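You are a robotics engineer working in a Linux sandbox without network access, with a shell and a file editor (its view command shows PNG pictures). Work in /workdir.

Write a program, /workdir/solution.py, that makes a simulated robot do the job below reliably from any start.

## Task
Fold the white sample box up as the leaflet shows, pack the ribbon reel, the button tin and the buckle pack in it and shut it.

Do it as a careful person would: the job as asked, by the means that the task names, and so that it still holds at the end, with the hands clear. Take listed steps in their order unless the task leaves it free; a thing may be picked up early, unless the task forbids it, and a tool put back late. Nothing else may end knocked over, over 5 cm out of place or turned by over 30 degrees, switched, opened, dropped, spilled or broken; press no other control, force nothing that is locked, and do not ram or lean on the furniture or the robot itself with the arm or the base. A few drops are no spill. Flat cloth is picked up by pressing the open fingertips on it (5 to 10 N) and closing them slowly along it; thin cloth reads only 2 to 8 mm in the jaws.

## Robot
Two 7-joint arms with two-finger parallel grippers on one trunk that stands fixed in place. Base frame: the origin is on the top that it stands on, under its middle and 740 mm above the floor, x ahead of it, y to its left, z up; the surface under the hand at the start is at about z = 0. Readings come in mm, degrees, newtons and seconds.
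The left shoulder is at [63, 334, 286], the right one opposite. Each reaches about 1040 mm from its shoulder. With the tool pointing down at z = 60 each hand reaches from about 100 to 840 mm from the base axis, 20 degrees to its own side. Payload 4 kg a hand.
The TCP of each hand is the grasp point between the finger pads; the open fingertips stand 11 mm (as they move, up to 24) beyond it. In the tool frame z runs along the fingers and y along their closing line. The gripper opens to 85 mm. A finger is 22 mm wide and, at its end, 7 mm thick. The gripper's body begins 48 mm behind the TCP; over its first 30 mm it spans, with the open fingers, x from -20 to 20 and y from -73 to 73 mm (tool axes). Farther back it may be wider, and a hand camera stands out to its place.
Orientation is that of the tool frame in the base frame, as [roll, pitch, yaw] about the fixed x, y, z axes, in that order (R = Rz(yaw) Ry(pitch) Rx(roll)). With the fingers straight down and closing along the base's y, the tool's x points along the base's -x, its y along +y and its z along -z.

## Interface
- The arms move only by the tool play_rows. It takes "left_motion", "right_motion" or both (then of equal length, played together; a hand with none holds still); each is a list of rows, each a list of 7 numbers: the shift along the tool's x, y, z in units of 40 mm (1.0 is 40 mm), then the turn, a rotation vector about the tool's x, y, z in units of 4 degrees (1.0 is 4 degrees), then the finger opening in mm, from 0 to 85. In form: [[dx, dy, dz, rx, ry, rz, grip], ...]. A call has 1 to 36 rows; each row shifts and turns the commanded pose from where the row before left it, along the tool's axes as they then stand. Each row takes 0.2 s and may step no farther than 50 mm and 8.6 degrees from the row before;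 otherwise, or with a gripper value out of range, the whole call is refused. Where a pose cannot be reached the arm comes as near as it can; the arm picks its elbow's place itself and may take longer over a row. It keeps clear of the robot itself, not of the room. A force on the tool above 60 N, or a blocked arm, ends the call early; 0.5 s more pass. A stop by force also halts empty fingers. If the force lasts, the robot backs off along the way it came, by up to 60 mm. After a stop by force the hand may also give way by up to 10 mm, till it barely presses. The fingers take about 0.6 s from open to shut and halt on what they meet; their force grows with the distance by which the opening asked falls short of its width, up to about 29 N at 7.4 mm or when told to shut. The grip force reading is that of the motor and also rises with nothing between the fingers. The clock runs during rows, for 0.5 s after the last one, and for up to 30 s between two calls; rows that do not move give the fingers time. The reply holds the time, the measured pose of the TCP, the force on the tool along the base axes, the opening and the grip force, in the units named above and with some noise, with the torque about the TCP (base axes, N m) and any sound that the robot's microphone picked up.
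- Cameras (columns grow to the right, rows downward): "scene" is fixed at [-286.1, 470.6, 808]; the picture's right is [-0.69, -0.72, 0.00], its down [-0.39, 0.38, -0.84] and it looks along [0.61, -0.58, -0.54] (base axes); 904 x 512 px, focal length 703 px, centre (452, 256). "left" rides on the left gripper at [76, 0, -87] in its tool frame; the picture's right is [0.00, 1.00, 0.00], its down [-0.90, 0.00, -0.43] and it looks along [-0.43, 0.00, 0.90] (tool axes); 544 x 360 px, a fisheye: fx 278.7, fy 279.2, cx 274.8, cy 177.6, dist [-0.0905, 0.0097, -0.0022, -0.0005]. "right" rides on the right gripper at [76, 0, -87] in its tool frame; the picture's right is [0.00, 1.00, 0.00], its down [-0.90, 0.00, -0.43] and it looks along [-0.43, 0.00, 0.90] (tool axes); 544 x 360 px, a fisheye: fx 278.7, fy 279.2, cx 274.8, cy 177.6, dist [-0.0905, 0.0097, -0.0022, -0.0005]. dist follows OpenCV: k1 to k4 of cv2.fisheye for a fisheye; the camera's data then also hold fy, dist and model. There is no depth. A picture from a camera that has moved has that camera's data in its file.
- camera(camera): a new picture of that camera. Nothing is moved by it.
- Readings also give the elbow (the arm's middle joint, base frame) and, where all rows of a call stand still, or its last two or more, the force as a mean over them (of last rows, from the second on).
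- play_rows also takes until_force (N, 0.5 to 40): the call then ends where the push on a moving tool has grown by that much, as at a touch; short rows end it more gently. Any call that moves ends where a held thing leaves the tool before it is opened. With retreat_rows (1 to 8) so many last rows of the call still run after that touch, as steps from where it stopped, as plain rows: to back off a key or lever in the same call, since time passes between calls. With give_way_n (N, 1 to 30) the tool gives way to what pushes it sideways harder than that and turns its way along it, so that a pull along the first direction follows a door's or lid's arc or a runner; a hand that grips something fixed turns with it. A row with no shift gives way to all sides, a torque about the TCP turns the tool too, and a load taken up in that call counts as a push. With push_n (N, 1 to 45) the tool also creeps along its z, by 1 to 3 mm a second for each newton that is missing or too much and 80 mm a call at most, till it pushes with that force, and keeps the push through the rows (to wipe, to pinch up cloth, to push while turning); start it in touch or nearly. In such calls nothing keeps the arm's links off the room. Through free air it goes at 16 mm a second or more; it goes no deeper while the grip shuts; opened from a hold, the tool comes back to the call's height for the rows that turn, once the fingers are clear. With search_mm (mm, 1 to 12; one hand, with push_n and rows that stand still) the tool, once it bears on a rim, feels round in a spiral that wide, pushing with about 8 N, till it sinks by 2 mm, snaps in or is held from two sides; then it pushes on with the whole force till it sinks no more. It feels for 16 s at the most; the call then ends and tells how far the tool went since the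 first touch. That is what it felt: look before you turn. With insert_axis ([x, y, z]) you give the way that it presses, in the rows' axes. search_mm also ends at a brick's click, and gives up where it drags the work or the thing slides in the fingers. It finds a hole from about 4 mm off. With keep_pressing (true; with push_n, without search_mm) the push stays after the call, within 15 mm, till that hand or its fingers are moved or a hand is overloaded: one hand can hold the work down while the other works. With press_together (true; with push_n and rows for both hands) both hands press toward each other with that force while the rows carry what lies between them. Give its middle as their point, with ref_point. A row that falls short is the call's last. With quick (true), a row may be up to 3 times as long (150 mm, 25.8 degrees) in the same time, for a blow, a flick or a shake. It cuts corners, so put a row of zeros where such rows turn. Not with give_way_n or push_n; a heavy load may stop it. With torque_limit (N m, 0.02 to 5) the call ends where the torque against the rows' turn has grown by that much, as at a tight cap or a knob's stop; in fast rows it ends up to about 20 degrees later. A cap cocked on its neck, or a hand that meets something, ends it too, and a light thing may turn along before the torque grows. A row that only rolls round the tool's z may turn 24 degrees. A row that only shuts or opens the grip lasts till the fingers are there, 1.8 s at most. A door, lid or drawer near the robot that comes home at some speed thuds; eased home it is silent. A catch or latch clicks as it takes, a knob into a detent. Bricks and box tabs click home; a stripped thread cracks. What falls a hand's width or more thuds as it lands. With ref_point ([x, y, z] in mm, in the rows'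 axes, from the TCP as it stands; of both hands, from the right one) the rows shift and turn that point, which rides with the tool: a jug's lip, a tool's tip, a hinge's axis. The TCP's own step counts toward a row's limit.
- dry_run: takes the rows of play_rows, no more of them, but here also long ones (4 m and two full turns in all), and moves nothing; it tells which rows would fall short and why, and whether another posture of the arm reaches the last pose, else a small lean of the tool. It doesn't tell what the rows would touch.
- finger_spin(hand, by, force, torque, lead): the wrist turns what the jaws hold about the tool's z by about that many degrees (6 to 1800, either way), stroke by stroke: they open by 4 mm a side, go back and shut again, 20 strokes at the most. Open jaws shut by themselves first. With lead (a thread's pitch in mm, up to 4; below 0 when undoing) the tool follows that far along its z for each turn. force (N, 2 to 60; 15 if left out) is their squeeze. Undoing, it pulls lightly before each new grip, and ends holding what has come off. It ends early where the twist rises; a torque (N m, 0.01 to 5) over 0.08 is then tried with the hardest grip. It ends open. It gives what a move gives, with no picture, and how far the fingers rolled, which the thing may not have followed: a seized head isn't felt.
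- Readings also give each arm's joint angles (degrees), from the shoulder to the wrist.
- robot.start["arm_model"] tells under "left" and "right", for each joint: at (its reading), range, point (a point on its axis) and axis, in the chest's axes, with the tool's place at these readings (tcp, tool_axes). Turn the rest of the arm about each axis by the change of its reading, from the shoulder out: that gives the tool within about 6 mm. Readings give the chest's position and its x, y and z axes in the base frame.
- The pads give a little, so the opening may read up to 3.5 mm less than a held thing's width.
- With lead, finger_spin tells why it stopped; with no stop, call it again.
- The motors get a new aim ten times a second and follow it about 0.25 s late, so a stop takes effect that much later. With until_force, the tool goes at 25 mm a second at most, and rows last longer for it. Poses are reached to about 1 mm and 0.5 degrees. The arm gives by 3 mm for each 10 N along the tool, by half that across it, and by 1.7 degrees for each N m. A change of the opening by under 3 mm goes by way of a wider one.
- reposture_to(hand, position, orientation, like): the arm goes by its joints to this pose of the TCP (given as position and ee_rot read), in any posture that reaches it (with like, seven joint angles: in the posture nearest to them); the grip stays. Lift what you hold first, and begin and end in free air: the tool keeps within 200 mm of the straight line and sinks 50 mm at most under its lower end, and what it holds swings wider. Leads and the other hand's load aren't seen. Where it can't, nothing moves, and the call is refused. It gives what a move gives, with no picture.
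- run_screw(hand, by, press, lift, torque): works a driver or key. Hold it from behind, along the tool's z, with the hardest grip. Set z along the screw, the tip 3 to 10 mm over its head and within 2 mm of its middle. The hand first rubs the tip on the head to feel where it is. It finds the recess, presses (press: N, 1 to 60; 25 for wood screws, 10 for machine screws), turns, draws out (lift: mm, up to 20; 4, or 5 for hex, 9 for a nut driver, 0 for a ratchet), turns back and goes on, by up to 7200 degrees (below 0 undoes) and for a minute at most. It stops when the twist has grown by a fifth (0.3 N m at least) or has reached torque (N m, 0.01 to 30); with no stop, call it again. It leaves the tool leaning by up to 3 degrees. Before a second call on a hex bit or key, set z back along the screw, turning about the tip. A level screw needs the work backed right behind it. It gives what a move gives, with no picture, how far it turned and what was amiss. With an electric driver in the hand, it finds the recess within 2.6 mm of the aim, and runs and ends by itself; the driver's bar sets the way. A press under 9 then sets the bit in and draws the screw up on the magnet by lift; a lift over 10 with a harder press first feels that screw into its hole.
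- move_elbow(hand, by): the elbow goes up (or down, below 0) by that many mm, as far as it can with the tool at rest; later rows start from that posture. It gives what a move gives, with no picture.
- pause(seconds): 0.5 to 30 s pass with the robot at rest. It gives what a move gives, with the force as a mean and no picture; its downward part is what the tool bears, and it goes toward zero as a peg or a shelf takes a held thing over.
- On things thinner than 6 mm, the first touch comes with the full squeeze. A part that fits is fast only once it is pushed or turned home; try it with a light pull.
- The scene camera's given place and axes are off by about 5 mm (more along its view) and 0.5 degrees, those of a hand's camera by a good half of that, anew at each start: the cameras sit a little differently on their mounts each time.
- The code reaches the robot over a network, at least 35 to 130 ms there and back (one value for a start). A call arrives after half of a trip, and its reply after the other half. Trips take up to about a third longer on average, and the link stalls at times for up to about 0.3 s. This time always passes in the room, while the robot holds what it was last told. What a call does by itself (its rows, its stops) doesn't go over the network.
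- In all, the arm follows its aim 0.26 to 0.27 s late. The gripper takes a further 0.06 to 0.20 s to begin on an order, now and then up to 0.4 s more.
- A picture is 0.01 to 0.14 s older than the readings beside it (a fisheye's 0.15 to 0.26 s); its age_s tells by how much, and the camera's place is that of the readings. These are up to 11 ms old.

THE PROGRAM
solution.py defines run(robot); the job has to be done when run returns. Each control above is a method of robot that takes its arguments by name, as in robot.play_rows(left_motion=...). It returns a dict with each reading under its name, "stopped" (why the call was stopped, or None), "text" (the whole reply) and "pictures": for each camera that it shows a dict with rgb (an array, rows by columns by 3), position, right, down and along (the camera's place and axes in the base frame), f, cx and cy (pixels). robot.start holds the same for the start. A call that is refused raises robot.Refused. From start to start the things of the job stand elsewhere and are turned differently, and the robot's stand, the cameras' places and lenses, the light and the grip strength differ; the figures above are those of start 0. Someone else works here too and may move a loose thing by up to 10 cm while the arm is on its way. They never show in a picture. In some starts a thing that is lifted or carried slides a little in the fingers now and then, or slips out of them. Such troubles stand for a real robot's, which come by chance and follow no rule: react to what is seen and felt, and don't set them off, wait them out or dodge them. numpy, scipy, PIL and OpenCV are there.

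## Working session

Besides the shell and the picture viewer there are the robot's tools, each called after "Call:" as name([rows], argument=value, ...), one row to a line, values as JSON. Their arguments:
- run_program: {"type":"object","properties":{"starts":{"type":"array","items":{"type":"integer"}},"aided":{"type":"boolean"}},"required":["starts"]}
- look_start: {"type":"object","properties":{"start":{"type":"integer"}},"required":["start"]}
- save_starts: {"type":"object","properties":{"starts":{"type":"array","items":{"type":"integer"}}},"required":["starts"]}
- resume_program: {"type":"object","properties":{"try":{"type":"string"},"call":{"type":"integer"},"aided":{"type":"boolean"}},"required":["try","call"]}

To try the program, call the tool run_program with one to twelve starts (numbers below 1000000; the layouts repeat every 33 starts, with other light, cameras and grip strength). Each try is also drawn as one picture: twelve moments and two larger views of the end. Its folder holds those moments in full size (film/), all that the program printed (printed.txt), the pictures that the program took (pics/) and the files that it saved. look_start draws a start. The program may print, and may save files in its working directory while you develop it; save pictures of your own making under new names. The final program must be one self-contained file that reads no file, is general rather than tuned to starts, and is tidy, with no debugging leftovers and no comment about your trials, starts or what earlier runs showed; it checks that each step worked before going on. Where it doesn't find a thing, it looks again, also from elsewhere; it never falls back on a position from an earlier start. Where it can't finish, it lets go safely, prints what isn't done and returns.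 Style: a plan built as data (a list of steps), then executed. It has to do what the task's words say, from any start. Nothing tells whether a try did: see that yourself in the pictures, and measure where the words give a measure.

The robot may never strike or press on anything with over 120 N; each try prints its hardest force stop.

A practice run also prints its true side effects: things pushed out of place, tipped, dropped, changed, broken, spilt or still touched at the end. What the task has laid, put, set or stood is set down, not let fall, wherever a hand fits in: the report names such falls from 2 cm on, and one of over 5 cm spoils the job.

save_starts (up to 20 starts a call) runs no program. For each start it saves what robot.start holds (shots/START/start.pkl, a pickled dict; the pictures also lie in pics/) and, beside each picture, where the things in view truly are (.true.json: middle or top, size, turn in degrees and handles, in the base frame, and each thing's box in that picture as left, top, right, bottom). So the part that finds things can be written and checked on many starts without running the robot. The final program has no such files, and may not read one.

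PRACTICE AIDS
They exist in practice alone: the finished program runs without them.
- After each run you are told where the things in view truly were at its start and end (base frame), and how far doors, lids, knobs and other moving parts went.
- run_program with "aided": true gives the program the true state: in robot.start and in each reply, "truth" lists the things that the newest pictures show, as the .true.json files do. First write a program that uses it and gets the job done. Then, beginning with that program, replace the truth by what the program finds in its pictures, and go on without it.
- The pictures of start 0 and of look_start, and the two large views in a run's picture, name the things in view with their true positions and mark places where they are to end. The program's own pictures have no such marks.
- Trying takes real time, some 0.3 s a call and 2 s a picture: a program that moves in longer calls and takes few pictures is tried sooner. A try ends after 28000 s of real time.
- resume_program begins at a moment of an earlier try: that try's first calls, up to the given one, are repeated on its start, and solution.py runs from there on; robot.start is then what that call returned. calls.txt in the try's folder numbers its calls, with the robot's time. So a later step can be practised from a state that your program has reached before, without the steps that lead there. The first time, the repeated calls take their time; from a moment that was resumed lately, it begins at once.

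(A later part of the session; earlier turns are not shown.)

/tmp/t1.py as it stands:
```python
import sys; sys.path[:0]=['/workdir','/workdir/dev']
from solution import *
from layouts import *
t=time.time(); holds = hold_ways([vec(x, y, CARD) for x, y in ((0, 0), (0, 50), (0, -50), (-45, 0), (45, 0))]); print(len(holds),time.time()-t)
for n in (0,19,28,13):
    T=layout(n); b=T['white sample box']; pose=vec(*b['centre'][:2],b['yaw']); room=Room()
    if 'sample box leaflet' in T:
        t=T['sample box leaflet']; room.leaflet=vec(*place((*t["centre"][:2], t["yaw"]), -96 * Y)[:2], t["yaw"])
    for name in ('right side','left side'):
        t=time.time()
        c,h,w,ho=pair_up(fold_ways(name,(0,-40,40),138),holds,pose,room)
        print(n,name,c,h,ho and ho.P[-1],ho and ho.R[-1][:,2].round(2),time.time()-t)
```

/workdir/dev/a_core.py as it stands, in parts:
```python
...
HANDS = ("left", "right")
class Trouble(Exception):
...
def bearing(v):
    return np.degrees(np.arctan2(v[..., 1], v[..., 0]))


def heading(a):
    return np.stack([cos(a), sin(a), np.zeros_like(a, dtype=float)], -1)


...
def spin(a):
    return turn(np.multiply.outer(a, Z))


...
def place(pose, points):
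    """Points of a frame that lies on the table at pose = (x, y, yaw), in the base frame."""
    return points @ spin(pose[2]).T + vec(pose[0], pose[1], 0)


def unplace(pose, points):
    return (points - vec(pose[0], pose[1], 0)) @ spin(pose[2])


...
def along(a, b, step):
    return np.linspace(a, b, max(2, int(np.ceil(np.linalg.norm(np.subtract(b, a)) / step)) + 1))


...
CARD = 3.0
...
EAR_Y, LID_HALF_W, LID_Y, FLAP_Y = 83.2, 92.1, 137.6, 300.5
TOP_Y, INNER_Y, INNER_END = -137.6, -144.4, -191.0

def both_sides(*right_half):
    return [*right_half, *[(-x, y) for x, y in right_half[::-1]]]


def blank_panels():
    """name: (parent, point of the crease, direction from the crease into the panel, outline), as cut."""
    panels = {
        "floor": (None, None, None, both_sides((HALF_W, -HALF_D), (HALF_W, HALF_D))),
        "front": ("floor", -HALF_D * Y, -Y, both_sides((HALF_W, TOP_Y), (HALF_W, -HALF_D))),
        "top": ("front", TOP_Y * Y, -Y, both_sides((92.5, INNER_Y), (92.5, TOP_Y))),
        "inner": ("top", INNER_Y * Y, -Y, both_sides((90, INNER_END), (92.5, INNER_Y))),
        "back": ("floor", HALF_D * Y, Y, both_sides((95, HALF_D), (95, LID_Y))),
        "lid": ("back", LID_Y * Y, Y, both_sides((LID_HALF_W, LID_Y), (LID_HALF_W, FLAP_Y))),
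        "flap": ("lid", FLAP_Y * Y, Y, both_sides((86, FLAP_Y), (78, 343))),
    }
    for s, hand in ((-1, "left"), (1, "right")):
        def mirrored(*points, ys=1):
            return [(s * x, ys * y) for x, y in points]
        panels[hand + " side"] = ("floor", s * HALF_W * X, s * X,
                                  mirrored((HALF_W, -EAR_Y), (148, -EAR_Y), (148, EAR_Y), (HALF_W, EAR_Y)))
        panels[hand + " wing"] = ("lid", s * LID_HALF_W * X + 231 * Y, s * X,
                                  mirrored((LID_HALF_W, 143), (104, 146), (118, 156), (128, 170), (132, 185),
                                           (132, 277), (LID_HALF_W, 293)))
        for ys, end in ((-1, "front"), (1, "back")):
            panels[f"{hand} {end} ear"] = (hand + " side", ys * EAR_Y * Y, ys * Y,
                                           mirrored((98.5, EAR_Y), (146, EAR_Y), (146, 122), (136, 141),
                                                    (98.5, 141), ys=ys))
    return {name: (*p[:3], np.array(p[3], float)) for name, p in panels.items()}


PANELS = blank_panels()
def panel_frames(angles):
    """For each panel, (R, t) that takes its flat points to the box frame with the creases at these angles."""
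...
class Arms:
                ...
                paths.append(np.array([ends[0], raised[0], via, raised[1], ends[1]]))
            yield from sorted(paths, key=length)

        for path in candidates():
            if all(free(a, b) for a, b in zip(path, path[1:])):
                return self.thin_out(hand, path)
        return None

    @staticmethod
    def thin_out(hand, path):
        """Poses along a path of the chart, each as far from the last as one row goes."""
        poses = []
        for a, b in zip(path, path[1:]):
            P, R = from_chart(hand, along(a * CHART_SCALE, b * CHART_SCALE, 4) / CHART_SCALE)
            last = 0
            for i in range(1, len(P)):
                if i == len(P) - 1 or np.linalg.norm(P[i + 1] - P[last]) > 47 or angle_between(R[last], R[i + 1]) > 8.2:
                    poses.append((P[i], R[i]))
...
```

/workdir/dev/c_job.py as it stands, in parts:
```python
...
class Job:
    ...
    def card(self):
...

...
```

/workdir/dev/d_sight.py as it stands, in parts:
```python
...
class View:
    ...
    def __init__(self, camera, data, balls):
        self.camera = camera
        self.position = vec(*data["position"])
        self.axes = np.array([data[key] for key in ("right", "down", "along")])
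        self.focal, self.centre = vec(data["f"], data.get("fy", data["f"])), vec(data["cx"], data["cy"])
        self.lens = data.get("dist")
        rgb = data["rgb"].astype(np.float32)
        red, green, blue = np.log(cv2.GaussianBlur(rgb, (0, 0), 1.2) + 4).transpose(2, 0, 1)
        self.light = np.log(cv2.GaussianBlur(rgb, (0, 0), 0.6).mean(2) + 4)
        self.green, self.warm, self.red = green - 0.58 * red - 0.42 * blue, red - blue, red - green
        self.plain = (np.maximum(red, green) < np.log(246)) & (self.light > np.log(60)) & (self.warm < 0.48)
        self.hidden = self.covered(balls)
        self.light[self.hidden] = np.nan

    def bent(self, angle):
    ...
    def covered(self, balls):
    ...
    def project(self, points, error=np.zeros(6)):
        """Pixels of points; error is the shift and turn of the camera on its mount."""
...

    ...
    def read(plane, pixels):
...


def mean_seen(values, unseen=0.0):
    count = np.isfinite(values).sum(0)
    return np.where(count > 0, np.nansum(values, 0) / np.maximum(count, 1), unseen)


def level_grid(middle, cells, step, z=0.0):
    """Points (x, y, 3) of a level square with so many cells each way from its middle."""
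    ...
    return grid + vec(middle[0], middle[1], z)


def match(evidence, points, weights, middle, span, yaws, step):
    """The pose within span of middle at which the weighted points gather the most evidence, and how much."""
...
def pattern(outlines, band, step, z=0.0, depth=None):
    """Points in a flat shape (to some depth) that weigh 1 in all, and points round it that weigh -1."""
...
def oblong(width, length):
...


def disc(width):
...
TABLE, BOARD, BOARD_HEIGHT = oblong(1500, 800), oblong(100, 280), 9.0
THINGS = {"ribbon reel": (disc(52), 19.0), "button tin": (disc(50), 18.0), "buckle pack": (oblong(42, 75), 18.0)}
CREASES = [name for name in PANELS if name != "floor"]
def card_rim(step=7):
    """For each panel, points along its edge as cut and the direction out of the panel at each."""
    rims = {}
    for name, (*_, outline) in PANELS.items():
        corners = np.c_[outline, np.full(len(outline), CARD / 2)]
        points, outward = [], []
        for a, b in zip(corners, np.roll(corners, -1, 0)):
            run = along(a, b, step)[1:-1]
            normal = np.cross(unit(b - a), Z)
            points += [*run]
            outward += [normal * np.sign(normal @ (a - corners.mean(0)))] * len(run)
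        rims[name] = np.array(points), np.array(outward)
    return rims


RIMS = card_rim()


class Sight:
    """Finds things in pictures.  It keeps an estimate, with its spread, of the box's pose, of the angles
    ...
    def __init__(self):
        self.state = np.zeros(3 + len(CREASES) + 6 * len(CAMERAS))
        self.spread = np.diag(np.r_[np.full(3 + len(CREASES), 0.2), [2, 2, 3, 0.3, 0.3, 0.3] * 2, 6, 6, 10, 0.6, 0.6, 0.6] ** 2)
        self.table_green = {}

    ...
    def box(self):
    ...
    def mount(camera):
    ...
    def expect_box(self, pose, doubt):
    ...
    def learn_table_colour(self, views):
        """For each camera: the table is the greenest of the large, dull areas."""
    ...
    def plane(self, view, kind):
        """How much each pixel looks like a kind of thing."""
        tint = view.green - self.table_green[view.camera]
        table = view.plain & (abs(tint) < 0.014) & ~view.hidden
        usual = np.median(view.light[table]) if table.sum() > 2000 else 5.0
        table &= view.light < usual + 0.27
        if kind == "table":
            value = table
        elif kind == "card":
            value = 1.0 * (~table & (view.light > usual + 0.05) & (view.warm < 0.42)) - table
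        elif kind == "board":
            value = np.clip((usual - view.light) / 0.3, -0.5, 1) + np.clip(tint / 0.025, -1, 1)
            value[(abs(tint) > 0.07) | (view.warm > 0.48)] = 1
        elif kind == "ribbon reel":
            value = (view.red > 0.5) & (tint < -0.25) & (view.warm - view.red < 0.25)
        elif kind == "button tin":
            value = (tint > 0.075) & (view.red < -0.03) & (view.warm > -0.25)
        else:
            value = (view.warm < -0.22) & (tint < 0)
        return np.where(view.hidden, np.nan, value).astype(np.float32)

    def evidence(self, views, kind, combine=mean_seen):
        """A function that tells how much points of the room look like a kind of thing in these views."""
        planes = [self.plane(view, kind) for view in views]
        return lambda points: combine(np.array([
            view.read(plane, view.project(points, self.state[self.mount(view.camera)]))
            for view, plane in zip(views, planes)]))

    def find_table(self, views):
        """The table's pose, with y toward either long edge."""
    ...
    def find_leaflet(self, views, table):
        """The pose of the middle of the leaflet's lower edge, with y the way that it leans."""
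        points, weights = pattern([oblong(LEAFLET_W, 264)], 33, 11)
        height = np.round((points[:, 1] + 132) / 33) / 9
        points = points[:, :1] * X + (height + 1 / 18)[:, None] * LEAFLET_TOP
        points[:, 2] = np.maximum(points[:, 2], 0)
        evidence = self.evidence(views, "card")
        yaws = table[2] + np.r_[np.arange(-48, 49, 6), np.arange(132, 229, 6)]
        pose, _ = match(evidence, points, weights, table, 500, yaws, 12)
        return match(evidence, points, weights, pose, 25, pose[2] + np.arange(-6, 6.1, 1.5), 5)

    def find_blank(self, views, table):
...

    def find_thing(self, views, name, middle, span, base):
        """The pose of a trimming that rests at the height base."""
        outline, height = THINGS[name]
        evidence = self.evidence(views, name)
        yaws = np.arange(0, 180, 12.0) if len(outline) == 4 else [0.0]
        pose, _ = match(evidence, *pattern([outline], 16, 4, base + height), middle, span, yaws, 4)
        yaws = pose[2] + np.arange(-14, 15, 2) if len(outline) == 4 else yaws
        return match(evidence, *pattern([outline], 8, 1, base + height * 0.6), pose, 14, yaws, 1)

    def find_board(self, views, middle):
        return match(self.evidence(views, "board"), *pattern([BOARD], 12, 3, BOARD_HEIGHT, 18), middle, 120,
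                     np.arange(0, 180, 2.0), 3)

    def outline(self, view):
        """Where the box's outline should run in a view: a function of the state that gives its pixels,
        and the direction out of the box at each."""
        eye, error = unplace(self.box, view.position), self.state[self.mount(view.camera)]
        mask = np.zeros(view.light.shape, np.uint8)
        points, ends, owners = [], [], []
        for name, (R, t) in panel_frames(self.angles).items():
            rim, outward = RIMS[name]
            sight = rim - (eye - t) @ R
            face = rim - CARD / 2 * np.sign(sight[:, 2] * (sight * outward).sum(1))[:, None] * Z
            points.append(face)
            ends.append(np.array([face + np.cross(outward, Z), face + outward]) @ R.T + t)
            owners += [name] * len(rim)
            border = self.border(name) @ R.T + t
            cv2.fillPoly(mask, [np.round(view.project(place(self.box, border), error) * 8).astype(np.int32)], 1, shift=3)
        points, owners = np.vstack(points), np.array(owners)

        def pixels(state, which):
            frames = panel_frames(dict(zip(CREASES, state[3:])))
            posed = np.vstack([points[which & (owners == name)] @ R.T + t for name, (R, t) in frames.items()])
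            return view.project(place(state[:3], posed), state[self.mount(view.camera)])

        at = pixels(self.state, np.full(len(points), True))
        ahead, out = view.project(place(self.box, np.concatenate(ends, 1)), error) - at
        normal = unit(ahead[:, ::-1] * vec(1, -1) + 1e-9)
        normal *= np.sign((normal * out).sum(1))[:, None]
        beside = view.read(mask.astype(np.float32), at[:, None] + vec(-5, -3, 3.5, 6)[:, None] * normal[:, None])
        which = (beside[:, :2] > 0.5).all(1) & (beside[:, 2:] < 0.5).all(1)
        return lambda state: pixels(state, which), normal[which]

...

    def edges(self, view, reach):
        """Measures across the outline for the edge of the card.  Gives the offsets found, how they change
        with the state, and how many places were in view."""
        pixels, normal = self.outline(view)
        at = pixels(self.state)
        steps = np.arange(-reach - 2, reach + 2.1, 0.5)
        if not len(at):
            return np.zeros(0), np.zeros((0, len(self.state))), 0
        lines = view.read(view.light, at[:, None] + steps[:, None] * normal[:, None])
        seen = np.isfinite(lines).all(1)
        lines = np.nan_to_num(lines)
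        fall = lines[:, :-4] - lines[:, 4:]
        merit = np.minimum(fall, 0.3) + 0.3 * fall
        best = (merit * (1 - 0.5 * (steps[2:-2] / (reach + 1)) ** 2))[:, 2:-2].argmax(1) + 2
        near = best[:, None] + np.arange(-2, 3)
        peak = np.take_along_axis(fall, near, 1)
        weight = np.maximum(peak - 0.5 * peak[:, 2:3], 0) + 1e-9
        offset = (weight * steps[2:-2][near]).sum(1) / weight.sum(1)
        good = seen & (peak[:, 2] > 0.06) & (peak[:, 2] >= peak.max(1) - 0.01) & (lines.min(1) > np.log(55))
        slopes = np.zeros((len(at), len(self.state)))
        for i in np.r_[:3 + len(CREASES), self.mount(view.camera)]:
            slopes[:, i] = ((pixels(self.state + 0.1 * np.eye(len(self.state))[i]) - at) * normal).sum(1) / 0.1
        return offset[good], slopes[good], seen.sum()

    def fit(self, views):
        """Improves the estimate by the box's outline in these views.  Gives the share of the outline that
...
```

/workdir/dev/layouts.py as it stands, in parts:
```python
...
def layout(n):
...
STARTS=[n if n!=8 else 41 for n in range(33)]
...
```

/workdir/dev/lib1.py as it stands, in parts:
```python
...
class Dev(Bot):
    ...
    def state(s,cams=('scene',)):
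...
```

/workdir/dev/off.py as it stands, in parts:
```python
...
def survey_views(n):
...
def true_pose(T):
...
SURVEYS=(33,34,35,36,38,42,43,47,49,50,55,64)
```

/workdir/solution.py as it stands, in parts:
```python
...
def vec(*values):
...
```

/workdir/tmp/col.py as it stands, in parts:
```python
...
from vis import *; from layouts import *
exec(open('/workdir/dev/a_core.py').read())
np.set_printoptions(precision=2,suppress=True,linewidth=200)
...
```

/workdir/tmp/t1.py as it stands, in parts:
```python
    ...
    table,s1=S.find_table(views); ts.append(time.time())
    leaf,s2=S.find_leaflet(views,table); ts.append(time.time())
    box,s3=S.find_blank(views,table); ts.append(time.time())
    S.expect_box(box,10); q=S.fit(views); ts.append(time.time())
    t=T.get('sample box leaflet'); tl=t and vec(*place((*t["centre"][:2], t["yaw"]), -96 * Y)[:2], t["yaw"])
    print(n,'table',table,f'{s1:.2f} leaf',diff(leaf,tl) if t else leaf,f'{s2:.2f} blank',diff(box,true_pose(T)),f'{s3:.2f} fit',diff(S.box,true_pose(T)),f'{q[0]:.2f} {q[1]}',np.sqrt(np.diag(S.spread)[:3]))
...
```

```bash
cd /workdir; cat > tmp/t2.py <<'E'
exec(open('/workdir/dev/off.py').read())
acc=[];
for n in SURVEYS:
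    views=survey_views(n); T=layout(n%33); S=Sight(); S.learn_table_colour(views)
    S.expect_box(true_pose(T),0.3); S.fit(views); S.fit(views)
    print(n,S.state[S.mount('left')],S.state[S.mount('right')],S.state[S.mount('scene')])
    xs,ys=np.meshgrid(np.arange(-165,165,0.5),np.arange(360,-210,-0.5))
    P=place(true_pose(T),np.stack([xs,ys,xs*0+2],-1))
    for v in views:
        if v.camera=='scene': continue
        im=v.read(v.light,v.project(P,S.state[S.mount(v.camera)]))
        d=np.linalg.norm(P-v.position,axis=2); im[d>680]=np.nan
        m=np.nanmedian(im[200:900,180:480]) if np.isfinite(im[200:900,180:480]).sum()>20000 else np.nan
        acc.append((im-m).astype(np.float32))
M=np.nanmedian(np.array(acc),0)
im=cv2.cvtColor(np.clip((np.nan_to_num(M)+0.5)*420,0,255).astype(np.uint8),cv2.COLOR_GRAY2BGR)
im=cv2.resize(im,None,fx=1.5,fy=1.5,interpolation=cv2.INTER_CUBIC)
for name,(p,o) in RIMS.items():
    for q in p: cv2.circle(im,(int(((q[0]+165)*3+0.25)*8),int(((360-q[1])*3+0.25)*8)),8,(0,0,255),-1,cv2.LINE_AA,3)
cv2.imwrite('tmp/col.png',np.hstack([im[:855],im[855:]]))
E
python3 tmp/t2.py 2>/dev/null; cat > tmp/t3.py <<'E'
exec(open('/workdir/dev/off.py').read())
np.set_printoptions(precision=2)
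for n in SURVEYS:
    views=survey_views(n); T=layout(n%33); S=Sight(); S.learn_table_colour(views); s=str(n)
    for name,pts in (('ribbon reel',14*heading(np.arange(0,360,20))),('button tin',20*heading(np.arange(0,360,20))),('buckle pack',np.array([(x,y,0) for x in (-10,0,10) for y in (-29,29)]))):
        P=place((*T[name]['centre'][:2],T[name]['yaw']),pts)[None]+27*Z; F=[]
        for v in views:
            uv=v.project(P); f=np.array([v.read(k,uv)[0] for k in (v.light,v.green-np.float32(S.table_green[v.camera]),v.warm,v.red)]).T
            F+=list(f[np.isfinite(f[:,0])])
        s+=f' {name[:3]} {np.percentile(F,25,0)[1:]}{np.percentile(F,75,0)[1:]}'
    print(s)
    if 'teal t-shirt' in T:
        P=vec(*T['teal t-shirt']['centre'])+20*heading(np.arange(0,360,20))[None]; F=[]
        for v in views:
            uv=v.project(P); f=np.array([v.read(k,uv)[0] for k in (v.light,v.green-np.float32(S.table_green[v.camera]),v.warm,v.red)]).T
            F+=list(f[np.isfinite(f[:,0])])
        print('     shirt',np.percentile(F,25,0),np.percentile(F,75,0))
E
python3 tmp/t3.py
```

```text
33 [-0.2  1.   1.8 -0.   0.3 -0.1] [ 3.  -1.3 -1.9 -0.2  0.  -0.2] [ 3.4 12.   5.4  0.6 -0.2  0.1]
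34 [ 0.7  1.3 -3.   0.1  0.  -0.2] [-0.7 -2.7  5.9  0.2  0.3 -0. ] [ 3.1 -5.1 -3.3 -1.   0.3  0.2]
35 [-0.1  0.1 -0.6 -0.  -0.1  0. ] [ 0.4  0.1 -0.4 -0.3 -0.1 -0.1] [ 3.8 -1.2  5.4 -0.3 -0.3  0.2]
36 [-0.2  2.8 -1.1  0.1  0.1 -0. ] [ 1.3 -0.4  7.1 -0.1  0.1 -0.1] [ 6.  -1.8 -4.7 -0.  -0.   0.5]
38 [ 1.6  1.6 -4.6 -0.1  0.3 -0.1] [-3.1  0.1  3.5 -0.1  0.1  0.1] [2.7 0.2 3.8 0.3 0.4 0.1]
42 [ 0.1 -0.5  2.4 -0.  -0.  -0.4] [-0.2  0.7  1.8  0.1  0.  -0.3] [ 1.2 -8.2 -6.2  0.1 -0.1 -0.1]
43 [ 0.7 -0.1 -2.   0.1 -0.1 -0. ] [ 0.5  0.   5.2  0.   0.1 -0.2] [-0.4 -0.1 14.5  0.4  0.7 -0.2]
47 [-1.7 -1.2  2.8 -0.1 -0.1 -0.1] [-0.5  0.6 -2.  -0.2 -0.3 -0. ] [-1.5 -0.5  3.9 -0.  -0.2  0.1]
49 [ 1.6  0.4  0.5 -0.1  0.3 -0.2] [ 0.8 -0.6 -6.5  0.  -0.1  0.1] [ 1.1 -0.4  1.7 -0.2  0.   0.1]
50 [-0.4 -0.  -0.1  0.   0.2 -0. ] [-0.1  1.7 -4.7 -0.3  0.1 -0.1] [ 1.6  3.  -4.2 -0.5 -0.3  0.1]
55 [ 0.8  2.3 -3.3 -0.4  0.  -0.5] [ 1.6 -0.2 -0.6 -0.  -0.1 -0.1] [-1.9  2.1 -7.4 -0.1 -0.1 -0.3]
64 [ 0.8  0.4 -2.6 -0.   0.2 -0.1] [ 0.3  0.6  1.  -0.   0.   0.2] [-3.1 -3.9 -1.3  0.   0.5  0.2]
33 rib [-0.62  0.82  0.74][-0.41  1.03  1.02] but [ 0.12  0.14 -0.2 ][ 0.23  0.28 -0.03] buc [-0.1  -0.5  -0.15][-0.09 -0.38 -0.09]
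34 rib [-0.49  0.59  0.45][-0.24  0.9   0.83] but [ 0.09  0.17 -0.17][ 0.21  0.28 -0.01] buc [-0.1  -0.42 -0.12][-0.07 -0.19 -0.04]
     shirt [ 4.25  0.24 -0.34 -0.43] [ 4.58  0.25 -0.28 -0.39]
35 rib [-0.63  0.89  0.82][-0.48  1.04  1.04] but [ 0.1   0.18 -0.16][ 0.21  0.22 -0.04] buc [-0.1  -0.38 -0.09][-0.09 -0.33 -0.05]
36 rib [-0.7   0.79  0.73][-0.42  1.08  1.14] but [ 0.17  0.09 -0.25][ 0.25  0.21 -0.1 ] buc [-0.1  -0.55 -0.17][-0.09 -0.42 -0.09]
38 rib [-0.68  0.75  0.71][-0.41  1.    1.07] but [ 0.12  0.05 -0.2 ][ 0.21  0.26 -0.02] buc [-0.09 -0.57 -0.18][-0.08 -0.36 -0.07]
42 rib [-0.66  0.97  0.95][-0.56  1.11  1.1 ] but [ 0.17  0.15 -0.16][ 0.21  0.23 -0.09] buc [-0.1  -0.39 -0.08][-0.1  -0.34 -0.07]
     shirt [ 4.6   0.24 -0.29 -0.38] [ 4.75  0.25 -0.22 -0.35]
43 rib [-0.67  0.98  0.89][-0.51  1.15  1.12] but [ 0.12  0.15 -0.17][ 0.22  0.26 -0.05] buc [-0.11 -0.35 -0.08][-0.1  -0.21 -0.02]
     shirt [ 4.08  0.24 -0.28 -0.4 ] [ 4.32  0.25 -0.24 -0.38]
47 rib [-0.6   0.76  0.73][-0.43  1.04  1.04] but [ 0.13  0.17 -0.14][ 0.2   0.27 -0.04] buc [-0.11 -0.38 -0.08][-0.09 -0.34 -0.05]
     shirt [ 4.23  0.24 -0.34 -0.41] [ 4.59  0.25 -0.24 -0.36]
49 rib [-0.54  0.75  0.63][-0.32  0.99  0.93] but [ 0.15  0.18 -0.13][ 0.21  0.35 -0.02] buc [-0.09 -0.34 -0.06][-0.07 -0.16  0.01]
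50 rib [-0.58  0.54  0.56][-0.33  0.84  0.93] but [ 0.09  0.03 -0.13][ 0.16  0.13 -0.05] buc [-0.09 -0.47 -0.11][-0.03 -0.14 -0.04]
     shirt [ 4.56  0.24 -0.45 -0.44] [ 4.72  0.25 -0.41 -0.42]
55 rib [-0.54  0.69  0.59][-0.33  0.97  0.92] but [ 0.09  0.17 -0.11][ 0.16  0.24 -0.02] buc [-0.09 -0.42 -0.13][-0.08 -0.32 -0.08]
     shirt [ 4.27  0.24 -0.35 -0.43] [ 4.71  0.25 -0.3  -0.4 ]
64 rib [-0.65  0.74  0.65][-0.39  1.17  1.12] but [ 0.08  0.19 -0.08][0.17 0.32 0.02] buc [-0.11 -0.39 -0.12][-0.09 -0.26 -0.03]
     shirt [ 4.11  0.24 -0.38 -0.46] [ 4.46  0.25 -0.14 -0.31]
```

View /workdir/tmp/col.png

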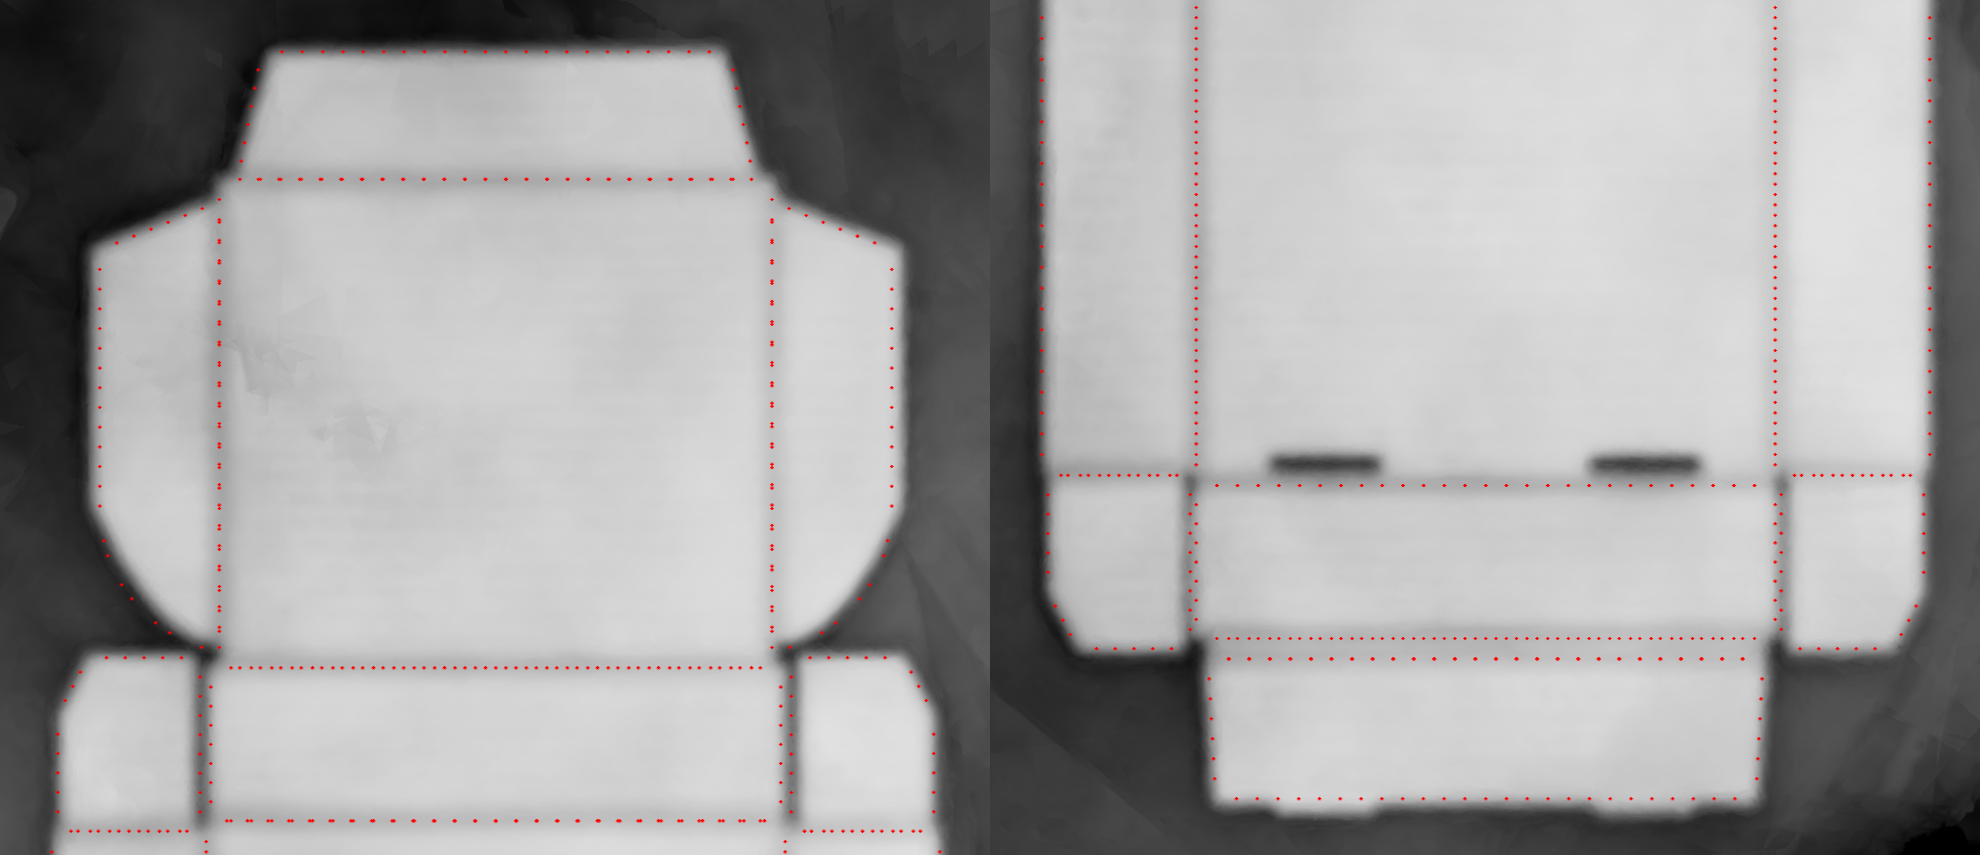

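```bash
cd /workdir; cat > tmp/t2.py <<'E'
exec(open('/workdir/dev/off.py').read())
from collections import defaultdict
D=defaultdict(list)
for n in STARTS:
    T=layout(n); p=true_pose(T)
    for k,t in T.items():
        if 'white sample box ' in k and 'centre' in t: D[k[17:]].append([*unplace(p,vec(*t['centre']))[:2],*t.get('size',[0,0,0])])
for k,v in D.items(): print(k,len(v),np.mean(v,0))
acc=[]
xs,ys=np.meshgrid(np.arange(-165,165.1,0.5),np.arange(360,-210,-0.5))
for n in SURVEYS:
    views=survey_views(n); T=layout(n%33); S=Sight(); S.learn_table_colour(views)
    S.expect_box(true_pose(T),0.3); S.fit(views)
    P=place(true_pose(T),np.stack([xs,ys,xs*0+2],-1))
    for v in views:
        if v.camera=='scene': continue
        im=np.exp(v.read(v.light,v.project(P,S.state[S.mount(v.camera)])))
        d=np.linalg.norm(P-v.position,axis=2); im[d>620]=np.nan
        m=np.nanmedian(im[200:900,180:480]) if np.isfinite(im[200:900,180:480]).sum()>20000 else np.nan
        acc.append((im/m).astype(np.float32))
M=np.nanmedian(np.array(acc),0); M=(M+M[:,::-1])/2
def cross(line,coord):
    g=-np.gradient(ndimage.gaussian_filter1d(line,1)); i=np.nanargmax(g); w=np.maximum(g[max(i-4,0):i+5]-g[i]/2,0); return (w*coord[max(i-4,0):i+5]).sum()/w.sum()
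row=lambda y:int((360-y)*2); col=lambda x:int((x+165)*2)
print('x edge',[(y,round(float(cross(M[row(y),col(74):],xs[0,col(74):])),1)) for y in (340,330,320,310,304,296,292,288,284,280,275,260,230,200,190,185,180,175,170,165,160,155,150,147,137,133,128,122,110,90,60,0,-60,-90,-110,-122,-128,-133,-138,-150,-170,-185)])
print('y top',[(x,round(float(cross(M[:row(270),col(x)][::-1],ys[:row(270),0][::-1])),1)) for x in (0,40,70,98,105,115,125,130)])
print('y bottom',[(x,round(float(cross(M[row(-125):,col(x)],ys[row(-125):,0])),1)) for x in (0,20,30,34,38,50,66,70,74,80,105,120,132)])
print('ear top',[(x,round(float(cross(M[row(150):row(125),col(x)][::-1],ys[row(150):row(125),0][::-1])),1)) for x in (120,130)])
E
python3 tmp/t2.py 2>/dev/null
```

```text
right lid wing 15 [111.9 222.4   0.    0.    0. ]
inner wall 22 [   0.  -169.6    0.     0.     0. ]
right back ear 20 [122.  111.7   0.    0.    0. ]
left front ear 25 [-122.1 -112.5    0.     0.     0. ]
wall top 25 [  -0.  -141.2    0.     0.     0. ]
lid 14 [  0.  219.2   0.    0.    0. ]
front wall 25 [  -0.  -112.3    0.     0.     0. ]
back wall 23 [ -0.1 112.3   0.    0.    0. ]
lid flap 7 [  0. 322.   0.   0.   0.]
right side 25 [122.2   0.    0.    0.    0. ]
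left side 22 [-122.2    0.1    0.     0.     0. ]
left back ear 19 [-122.   111.8    0.     0.     0. ]
right front ear 23 [ 122.1 -112.4    0.     0.     0. ]
left lid wing 13 [-111.9  222.5    0.     0.     0. ]
x edge [(340, 76.8), (330, 79.5), (320, 82.2), (310, 85.2), (304, 87.3), (296, 93.4), (292, 103.4), (288, 109.4), (284, 114.5), (280, 132.5), (275, 134.8), (260, 135.2), (230, 135.1), (200, 134.9), (190, 134.0), (185, 131.1), (180, 128.4), (175, 125.9), (170, 123.0), (165, 120.3), (160, 116.5), (155, 112.0), (150, 106.5), (147, 103.7), (137, 138.1), (133, 140.2), (128, 95.8), (122, 145.5), (110, 145.5), (90, 145.5), (60, 147.6), (0, 147.6), (-60, 147.5), (-90, 145.6), (-110, 145.5), (-122, 145.5), (-128, 143.0), (-133, 140.3), (-138, 137.8), (-150, 93.8), (-170, 92.2), (-185, 90.9)]
y top [(0, 343.9), (40, 344.1), (70, 343.5), (98, 292.8), (105, 290.3), (115, 285.8), (125, 282.4), (130, 280.0)]
y bottom [(0, -193.4), (20, -193.1), (30, -193.0), (34, -192.9), (38, -195.3), (50, -196.2), (66, -196.0), (70, -194.3), (74, -193.3), (80, -193.1), (105, -142.2), (120, -142.5), (132, -142.3)]
ear top [(120, 141.9), (130, 142.0)]
```

```bash
cd /workdir; python3 - <<'E'
import re
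s=open('dev/a_core.py').read()
s=s.replace('''mirrored((LID_HALF_W, 143), (104, 146), (118, 156), (128, 170), (132, 185),
                                           (132, 277), (LID_HALF_W, 293)))''','''mirrored((LID_HALF_W, 142), (103, 147), (118, 163), (128, 180), (134.7, 193),
                                           (134.7, 277.5), (LID_HALF_W, 295)))''')
s=s.replace('both_sides((86, FLAP_Y), (78, 343))','both_sides((88, FLAP_Y), (75.5, 343.3))')
s=s.replace('both_sides((90, INNER_END), (92.5, INNER_Y))','both_sides((90, INNER_END), (93.8, INNER_Y))').replace('-144.4, -191.0','-144.4, -192.3')
s=s.replace('(98.5, EAR_Y), (146, EAR_Y), (146, 122), (136, 141),\n                                                    (98.5, 141)','(98.5, EAR_Y), (145.4, EAR_Y), (145.4, 123), (135.7, 141.3),\n                                                    (98.5, 141.3)')
open('dev/a_core.py','w').write(s)
s=open('dev/d_sight.py').read()
s=s.replace('''        peak = np.take_along_axis(fall, near, 1)
        weight = np.maximum(peak - 0.5 * peak[:, 2:3], 0) + 1e-9
''','''        peak = np.take_along_axis(fall, near, 1)
        weight = np.take_along_axis(np.exp(lines[:, :-4]) - np.exp(lines[:, 4:]), near, 1)
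        weight = np.maximum(weight - weight.min(1, keepdims=True), 0) + 1e-9
''')
s=s.replace('''        best = (merit * (1 - 0.5 * (steps[2:-2] / (reach + 1)) ** 2))[:, 2:-2].argmax(1) + 2
''','''        best = (merit * (1 - 0.5 * (steps[2:-2] / (reach + 1)) ** 2))[:, 2:-2].argmax(1) + 2
''')
open('dev/d_sight.py','w').write(s)
E
python3 - <<'E'
s=open('/workdir/dev/d_sight.py').read()
a=s.index('    def edges('); b=s.index('        slopes = np.zeros((len(at)')
s=s[:a]+'''    def edges(self, view, reach):
        """Measures across the outline for the edge of the card.  Gives the offsets found, how they change
        with the state, and how many places were in view."""
        pixels, normal = self.outline(view)
        at = pixels(self.state)
        if not len(at):
            return np.zeros(0), np.zeros((0, len(self.state))), 0
        steps = np.arange(-reach - 2, reach + 2.1, 0.5)
        lines = np.exp(view.read(view.light, at[:, None] + steps[:, None] * normal[:, None]))
        seen = np.isfinite(lines).all(1)
        lines = np.nan_to_num(lines, nan=1.0)
        fall = (lines[:, :-4] - lines[:, 4:]) / lines.max(1, keepdims=True)
        best = (fall * (1 - 0.5 * (steps[2:-2] / (reach + 1)) ** 2))[:, 2:-2].argmax(1) + 2
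        near = best[:, None] + np.arange(-2, 3)
        peak = np.take_along_axis(fall, near, 1)
        _, slope, curve = np.polynomial.polynomial.polyfit(np.linspace(-1, 1, 5), peak.T, 2)
        summit = -slope / np.minimum(2 * curve, -1e-6)
        offset = steps[2:-2][best] + summit
        good = seen & (peak[:, 2] > 0.05) & (abs(summit) < 0.8) & (lines.min(1) > 55)
'''+s[b:]
open('/workdir/dev/d_sight.py','w').write(s)
E
cat > tmp/t2.py <<'E'
exec(open('/workdir/dev/off.py').read())
from collections import defaultdict
D=defaultdict(list); Z0=[]
for n in SURVEYS:
    views=survey_views(n); T=layout(n%33); S=Sight(); S.learn_table_colour(views)
    S.expect_box(true_pose(T),0.4); S.fit(views); Z0+=[S.state[S.mount(h)] for h in HANDS]
    for v in views[:]:
        if v.camera=='scene': continue
        o,J,_=S.edges(v,3)
        if len(o):
            J2=J[:,:2]@spin(S.box[2])[:2,:2]; scale=np.linalg.norm(J2,axis=1); nrm=J2/scale[:,None]; lever=J[:,2]/scale/np.radians(1)
            for oo,sc,nn,l in zip(o,scale,nrm,lever):
                a=bearing(np.r_[abs(nn[0]),nn[1]]); 
                if sc>0.35: D[(int(round(a/10)*10),int(round((-l*np.sign(nn[0]) if abs(a)<80 else abs(l))/30)*30))].append(oo/sc)
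print(np.mean(Z0,0),np.std(Z0,0))
print([(k,len(v),round(float(np.median(v)),1)) for k,v in sorted(D.items()) if len(v)>40])
E
python3 tmp/t2.py 2>/dev/null
```

```text
[ 0.5  0.2 -0.3 -0.1  0.  -0.1] [1.2 1.  3.3 0.1 0.1 0.2]
[((-90, 0), 208, -0.0), ((-90, 30), 323, 0.5), ((-90, 60), 312, 2.7), ((-90, 90), 234, 0.1), ((-90, 120), 300, 0.3), ((-40, 180), 168, 0.3), ((-30, -60), 166, -0.2), ((-30, 210), 195, 0.4), ((-30, 240), 63, 0.2), ((0, -180), 168, 0.3), ((0, -150), 335, -0.1), ((0, -120), 160, -0.2), ((0, -90), 329, -0.3), ((0, -60), 336, -0.9), ((0, -30), 322, -0.8), ((0, 0), 364, -0.9), ((0, 30), 287, -0.9), ((0, 60), 293, -0.9), ((0, 90), 287, -0.3), ((0, 120), 142, -0.1), ((0, 210), 241, -0.1), ((0, 240), 277, -0.2), ((0, 270), 165, -0.2), ((20, 270), 140, -0.5), ((20, 300), 132, -0.4), ((30, 60), 148, -0.3), ((70, 0), 252, -0.3), ((70, 30), 52, -0.4), ((90, 0), 118, 0.1), ((90, 30), 179, 0.1), ((90, 60), 181, 0.1), ((90, 120), 238, 0.4)]
```

```bash
cd /workdir; python3 - <<'E'
s=open('dev/a_core.py').read()
s=s.replace('(148, -EAR_Y), (148, EAR_Y)','(147.3, -EAR_Y), (147.3, EAR_Y)')
open('dev/a_core.py','w').write(s)
s=open('dev/d_sight.py').read()
s=s.replace('''        rims[name] = np.array(points), np.array(outward)
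''','''        rims[name] = np.array(points), np.array(outward)
    tabs = rims["inner"][0]
    tabs[(tabs[:, 1] == INNER_END) & (abs(abs(tabs[:, 0]) - 53) < 18), 1] -= 2.8
''')
s=s.replace('[2, 2, 3, 0.3, 0.3, 0.3] * 2','[1.6, 1.6, 3.6, 0.2, 0.2, 0.25] * 2')
s=s.replace('''THINGS = {"ribbon reel": (disc(52), 19.0), "button tin": (disc(50), 18.0), "buckle pack": (oblong(42, 75), 18.0)}''',
'''THING_HEIGHT = 18.5
THINGS = {"ribbon reel": disc(52), "button tin": disc(50), "buckle pack": oblong(42, 75)}
COLOURED = {"ribbon reel": [disc(43)], "button tin": [disc(50)],
            "buckle pack": [oblong(42, 20) + vec(0, y) for y in (-27.5, 27.5)]}''')
a=s.index('    def find_thing'); b=s.index('    def find_board')
s=s[:a]+'''    def find_thing(self, views, name, middle, span, base):
        """The pose of a trimming that rests at the height base."""
        evidence, top, round_ = self.evidence(views, name), base + THING_HEIGHT, len(THINGS[name]) > 4
        yaws = [0.0] if round_ else np.arange(0, 180, 12.0)
        pose, _ = match(evidence, *pattern(COLOURED[name], 20, 4, top), middle, span, yaws, 4)
        yaws = [0.0] if round_ else pose[2] + np.arange(-14, 15, 2)
        return match(evidence, *pattern(COLOURED[name], 8, 1, top - 4), pose, 14, yaws, 1)

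'''+s[b:]
s=s.replace('(tint > 0.075) & (view.red < -0.03) & (view.warm > -0.25)','(tint > 0.075) & (view.red < 0.03) & (abs(view.warm - 0.18) < 0.22)')
s=s.replace('(view.warm < -0.22) & (tint < 0)','(view.warm < -0.1) & (tint < -0.03)')
s=s.replace('''        self.hidden = self.covered(balls)
        self.light[self.hidden] = np.nan
''','''        self.hidden = self.covered(balls)
        self.light[self.hidden] = np.nan
''')
s=s.replace('''    def evidence(self, views, kind, combine=mean_seen):
        """A function that tells how much points of the room look like a kind of thing in these views."""
        planes = [self.plane(view, kind) for view in views]
        return lambda points: combine(np.array([
            view.read(plane, view.project(points, self.state[self.mount(view.camera)]))
            for view, plane in zip(views, planes)]))
''','''    def pixels(self, view, points):
        return view.project(points, self.state[self.mount(view.camera)])

    def silhouette(self, view, angles=None):
        """Where the box should be in a view."""
        mask = np.zeros(view.light.shape, np.uint8)
        for name, (R, t) in panel_frames(angles or self.angles).items():
            border = self.pixels(view, place(self.box, BORDERS[name] @ R.T + t))
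            cv2.fillPoly(mask, [np.round(border * 8).astype(np.int32)], 1, shift=3)
        return mask

    def evidence(self, views, kind, at_box=None):
        """A function that tells how much points of the room look like a kind of thing in these views;
        at_box is what the box's own pixels are to count as."""
        planes = [self.plane(view, kind) for view in views]
        for view, plane in zip(views, planes if at_box is not None else []):
            plane[cv2.dilate(self.silhouette(view), np.ones((7, 7), np.uint8)) > view.hidden] = at_box
        return lambda points: mean_seen(np.array([v.read(plane, self.pixels(v, points)) for v, plane in zip(views, planes)]))
''')
s=s.replace('''        evidence = self.evidence(views, "card")
        yaws = table[2]''','''        evidence = self.evidence(views, "card", -1)
        yaws = table[2]''')
s=s.replace('''        eye, error = unplace(self.box, view.position), self.state[self.mount(view.camera)]
        mask = np.zeros(view.light.shape, np.uint8)
''','''        eye = unplace(self.box, view.position)
''').replace('''            border = self.border(name) @ R.T + t
            cv2.fillPoly(mask, [np.round(view.project(place(self.box, border), error) * 8).astype(np.int32)], 1, shift=3)
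''','').replace('view.project(place(self.box, np.concatenate(ends, 1)), error) - at','self.pixels(view, place(self.box, np.concatenate(ends, 1))) - at').replace('mask.astype(np.float32), at[:, None]','np.float32(self.silhouette(view)), at[:, None]')
a=s.index('    @staticmethod\n    def border'); b=s.index('    def edges')
s=s[:a]+s[b:]
s=s.replace('''RIMS = card_rim()
''','''RIMS = card_rim()
BORDERS = {name: np.vstack([along([*a, CARD / 2], [*b, CARD / 2], 15) for a, b in zip(outline, np.roll(outline, -1, 0))])
           for name, (*_, outline) in PANELS.items()}
''')
s=s.replace('''def mean_seen(values, unseen=0.0):
    count = np.isfinite(values).sum(0)
    return np.where(count > 0, np.nansum(values, 0) / np.maximum(count, 1), unseen)''','''def mean_seen(values):
    return np.nansum(values, 0) / np.maximum(np.isfinite(values).sum(0), 1)''')
open('dev/d_sight.py','w').write(s)
s=open('tmp/t1.py').read()
s=s.replace("    leaf,s2=S.find_leaflet(views,table); ts.append(time.time())\n","").replace("    t=T.get('sample box leaflet')","    leaf,s2=S.find_leaflet(views,table); ts.append(time.time())\n    t=T.get('sample box leaflet')")
open('tmp/t1.py','w').write(s)
E
python3 tmp/t1.py | cut -c1-170
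```

```text
33 table [ 314.  -380.   134.5] 0.54 leaf [ 1.9 -0.8  0.5] 0.98 blank [-0.7 -1.1 -0. ] 1.35 fit [ 0.1  0.  -0.2] 0.98 1709 [0.3 0.2 0.1]
   [ 2. -1.]0 0.75 [ 1. -2.]0 0.23 [1. 0.]0 0.61  board [ 727. -551.   44.] 0.87 [0.3 0.3 0.2 0.7 0.4 0.5] [22. 31. 43.]
34 table [ 314.  -390.   134.5] 0.50 leaf [12.  11.5  3. ] 0.93 blank [ 0.3  1.3 -0. ] 1.00 fit [1.5 0.8 0. ] 1.00 1692 [0.3 0.3 0.1]
   [ 2. -1.]0 0.74 [ 5. -1.]0 0.34 [1. 0.]-1 0.68  board [ 744.7 -543.3  156. ] 0.77 [0.3 0.3 0.2 0.7 0.4 0.5] [39. 47. 20.]
35 table [-48. 214.  90.] 0.53 leaf [-96.  111.   82.5] 1.02 blank [-0.2  2.8 -0.1] 1.20 fit [ 1.   0.6 -0.2] 0.99 1180 [0.3 0.6 0.2]
   [0. 1.]0 0.87 [-1.  1.]0 0.31 [0. 2.]-1 0.71  board [ 160.7 -158.    82. ] 1.07 [0.3 0.3 0.1 0.6 0.4 0.5] [28. 20. 21.]
36 table [454. 240.  45.] 0.57 leaf [ 0.2 -2.3  0. ] 0.99 blank [ 2.   0.9 -0.9] 1.24 fit [ 0.6  0.7 -0.2] 0.99 1329 [0.3 0.3 0.1]
   [ 2. -1.]0 0.80 [4. 0.]0 0.41 [ 2. -1.]0 0.65  board [611.3 590.   60. ] 1.00 [0.3 0.3 0.2 0.7 0.4 0.5] [24. 20. 36.]
38 table [448.  240.   44.5] 0.41 leaf [-0.7 -3.4  0.5] 1.04 blank [2.2 1.  0.1] 1.09 fit [ 0.7  1.3 -0.5] 0.98 1311 [0.3 0.3 0.1]
   [2. 1.]0 0.84 [3. 2.]0 0.34 [ 1. -2.]1 0.64  board [  1.   -1.7 179. ] 0.95 [0.3 0.3 0.2 0.7 0.4 0.5] [27. -7. 16.]
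42 table [ 346. -214.   90.] 0.53 leaf [-8.8 -0.8  3.5] 1.08 blank [-3.4  3.5 -0.4] 1.06 fit [-2.3  1.6 -0.1] 1.00 1079 [0.3 0.6 0.1]
   [-1.  2.]0 0.82 [-5.  2.]0 0.36 [-1.  1.]1 0.75  board [ 0.3  0.3 -1. ] 0.93 [0.3 0.3 0.2 0.7 0.4 0.5] [16. 14. 24.]
43 table [164. -44.  45.] 0.46 leaf [-2.7 -3.5  0. ] 0.89 blank [-7.9 -0.2 -2. ] 1.01 fit [-1.2  1.5 -0.1] 0.99 946 [0.5 0.6 0.2]
   [1. 2.]0 0.74 [ -3. -12.]0 0.39 [-1.  0.]-1 0.67  board [-2.   0.3 -1. ] 1.11 [0.3 0.3 0.2 0.6 0.4 0.5] [31. 31. 35.]
47 table [-100. -138.   90.] 0.60 leaf [-153.  -212.    94.5] 0.87 blank [-0.9 -2.9  0.1] 1.24 fit [ 0.4 -0.6  0. ] 0.98 800 [0.5 0.7 0.1]
   [ 0. -2.]0 0.76 [-1.  1.]0 0.33 [ 0. -1.]0 0.72  board [-1.  -1.7  0. ] 1.06 [0.3 0.3 0.1 0.6 0.4 0.5] [12. 18. 19.]
49 table [-48. 214.  90.] 0.68 leaf [-151.   53.   69.] 0.97 blank [ 0.7  2.5 -0. ] 1.00 fit [-1.2  0.4 -0. ] 0.99 895 [0.5 0.9 0.1]
   [-2.  0.]0 0.82 [ 9. 16.]0 0.30 [-1.  1.]-1 0.62  board [-1.3  0.3 -1. ] 0.92 [0.2 0.3 0.1 0.5 0.4 0.5] [-1. 17. 27.]
50 table [  48. -276.   90.] 0.63 leaf [ -10.  -331.    88.5] 0.92 blank [-2.8 -0.7 -0.7] 1.27 fit [ 0.   0.2 -0. ] 0.97 1268 [0.5 0.4 0.1]
   [ 0. -1.]0 0.80 [-2. -1.]0 0.51 [-1. -1.]0 0.63  board [-0.3  0.7  0. ] 1.11 [0.2 0.3 0.1 0.6 0.4 0.5] [0. 4. 4.]
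55 table [352.  90.  90.] 0.56 leaf [0.2 0.2 2. ] 1.00 blank [2.2 1.1 0.4] 1.08 fit [-0.1  0.2  0. ] 0.99 990 [0.4 0.5 0.1]
   [0. 3.]0 0.74 [4. 1.]0 0.40 [-1.  0.]1 0.70  board [  -0.7    0.7 -179. ] 1.11 [0.2 0.3 0.1 0.6 0.4 0.5] [29. 40. 25.]
64 table [158. -44.  45.] 0.37 leaf [ 0.5 -0.7  1. ] 0.91 blank [-4.1  0.9 -0.3] 1.39 fit [-1.1  0.3  0.1] 1.00 1024 [0.4 0.5 0.1]
   [2. 1.]0 0.79 [0. 1.]0 0.34 [0. 1.]0 0.69  board [-0.3  0.3  0. ] 0.94 [0.2 0.3 0.1 0.6 0.4 0.5] [ 4. 54. 34.]
```

```bash
cd /workdir; cat > tmp/t4.py <<'E'
exec(open('/workdir/dev/off.py').read())
tiles=[];small=[]
for n in SURVEYS:
    views=survey_views(n); T=layout(n%33); S=Sight(); S.learn_table_colour(views)
    table,_=S.find_table(views); box,_=S.find_blank(views,table); S.expect_box(box,10); S.fit(views); leaf,_=S.find_leaflet(views,table)
    G=place(table,level_grid((0,0),200,4)[:,90:311])
    planes=[S.plane(v,'table') for v in views]
    V=np.array([v.read(p,S.pixels(v,G)) for v,p in zip(views,planes)])
    im=np.dstack([np.nansum(V,0)>0.5,np.nansum(V,0)>1.5,mean_seen(V)]).transpose(1,0,2)[::-1]
    im=np.ascontiguousarray((im*255).astype(np.uint8))
    px=lambda P:(lambda q:np.c_[q[:,0]/4+200,110-q[:,1]/4].astype(np.int32))(unplace(table,P))
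    cv2.polylines(im,[px(place(table,np.c_[TABLE,np.zeros(4)]))],True,(0,255,0))
    cv2.polylines(im,[px(place(leaf,np.c_[oblong(420,193)+vec(0,96.5),np.zeros(4)]))],True,(0,0,255))
    for p in ((0,0,0),(60,330,0),(60,-330,0)): cv2.circle(im,tuple(map(int,px(vec(*p)[None])[0])),12,(0,255,255))
    cv2.putText(im,str(n),(5,15),0,0.5,(0,255,255),1); tiles.append(im)
    p=vec(*T['button tin']['centre'][:2],27); v=min(views,key=lambda v:np.linalg.norm(v.position-p)+1000*np.isnan(v.read(v.light,v.project(p[None,None]))[0,0]))
    small.append(np.nan_to_num(v.read(S.plane(v,'button tin'),v.project(level_grid(p,66,0.7,27)))))
im=np.vstack([np.hstack(tiles[i:i+4]) for i in range(0,12,4)]); s=np.repeat((np.hstack(small)*255).astype(np.uint8)[...,None],3,2)
cv2.imwrite('tmp/col.png',np.vstack([im,np.pad(s,((0,0),(0,im.shape[1]-s.shape[1]),(0,0)))]))
E
python3 tmp/t4.py
```

```text
(no output)
```

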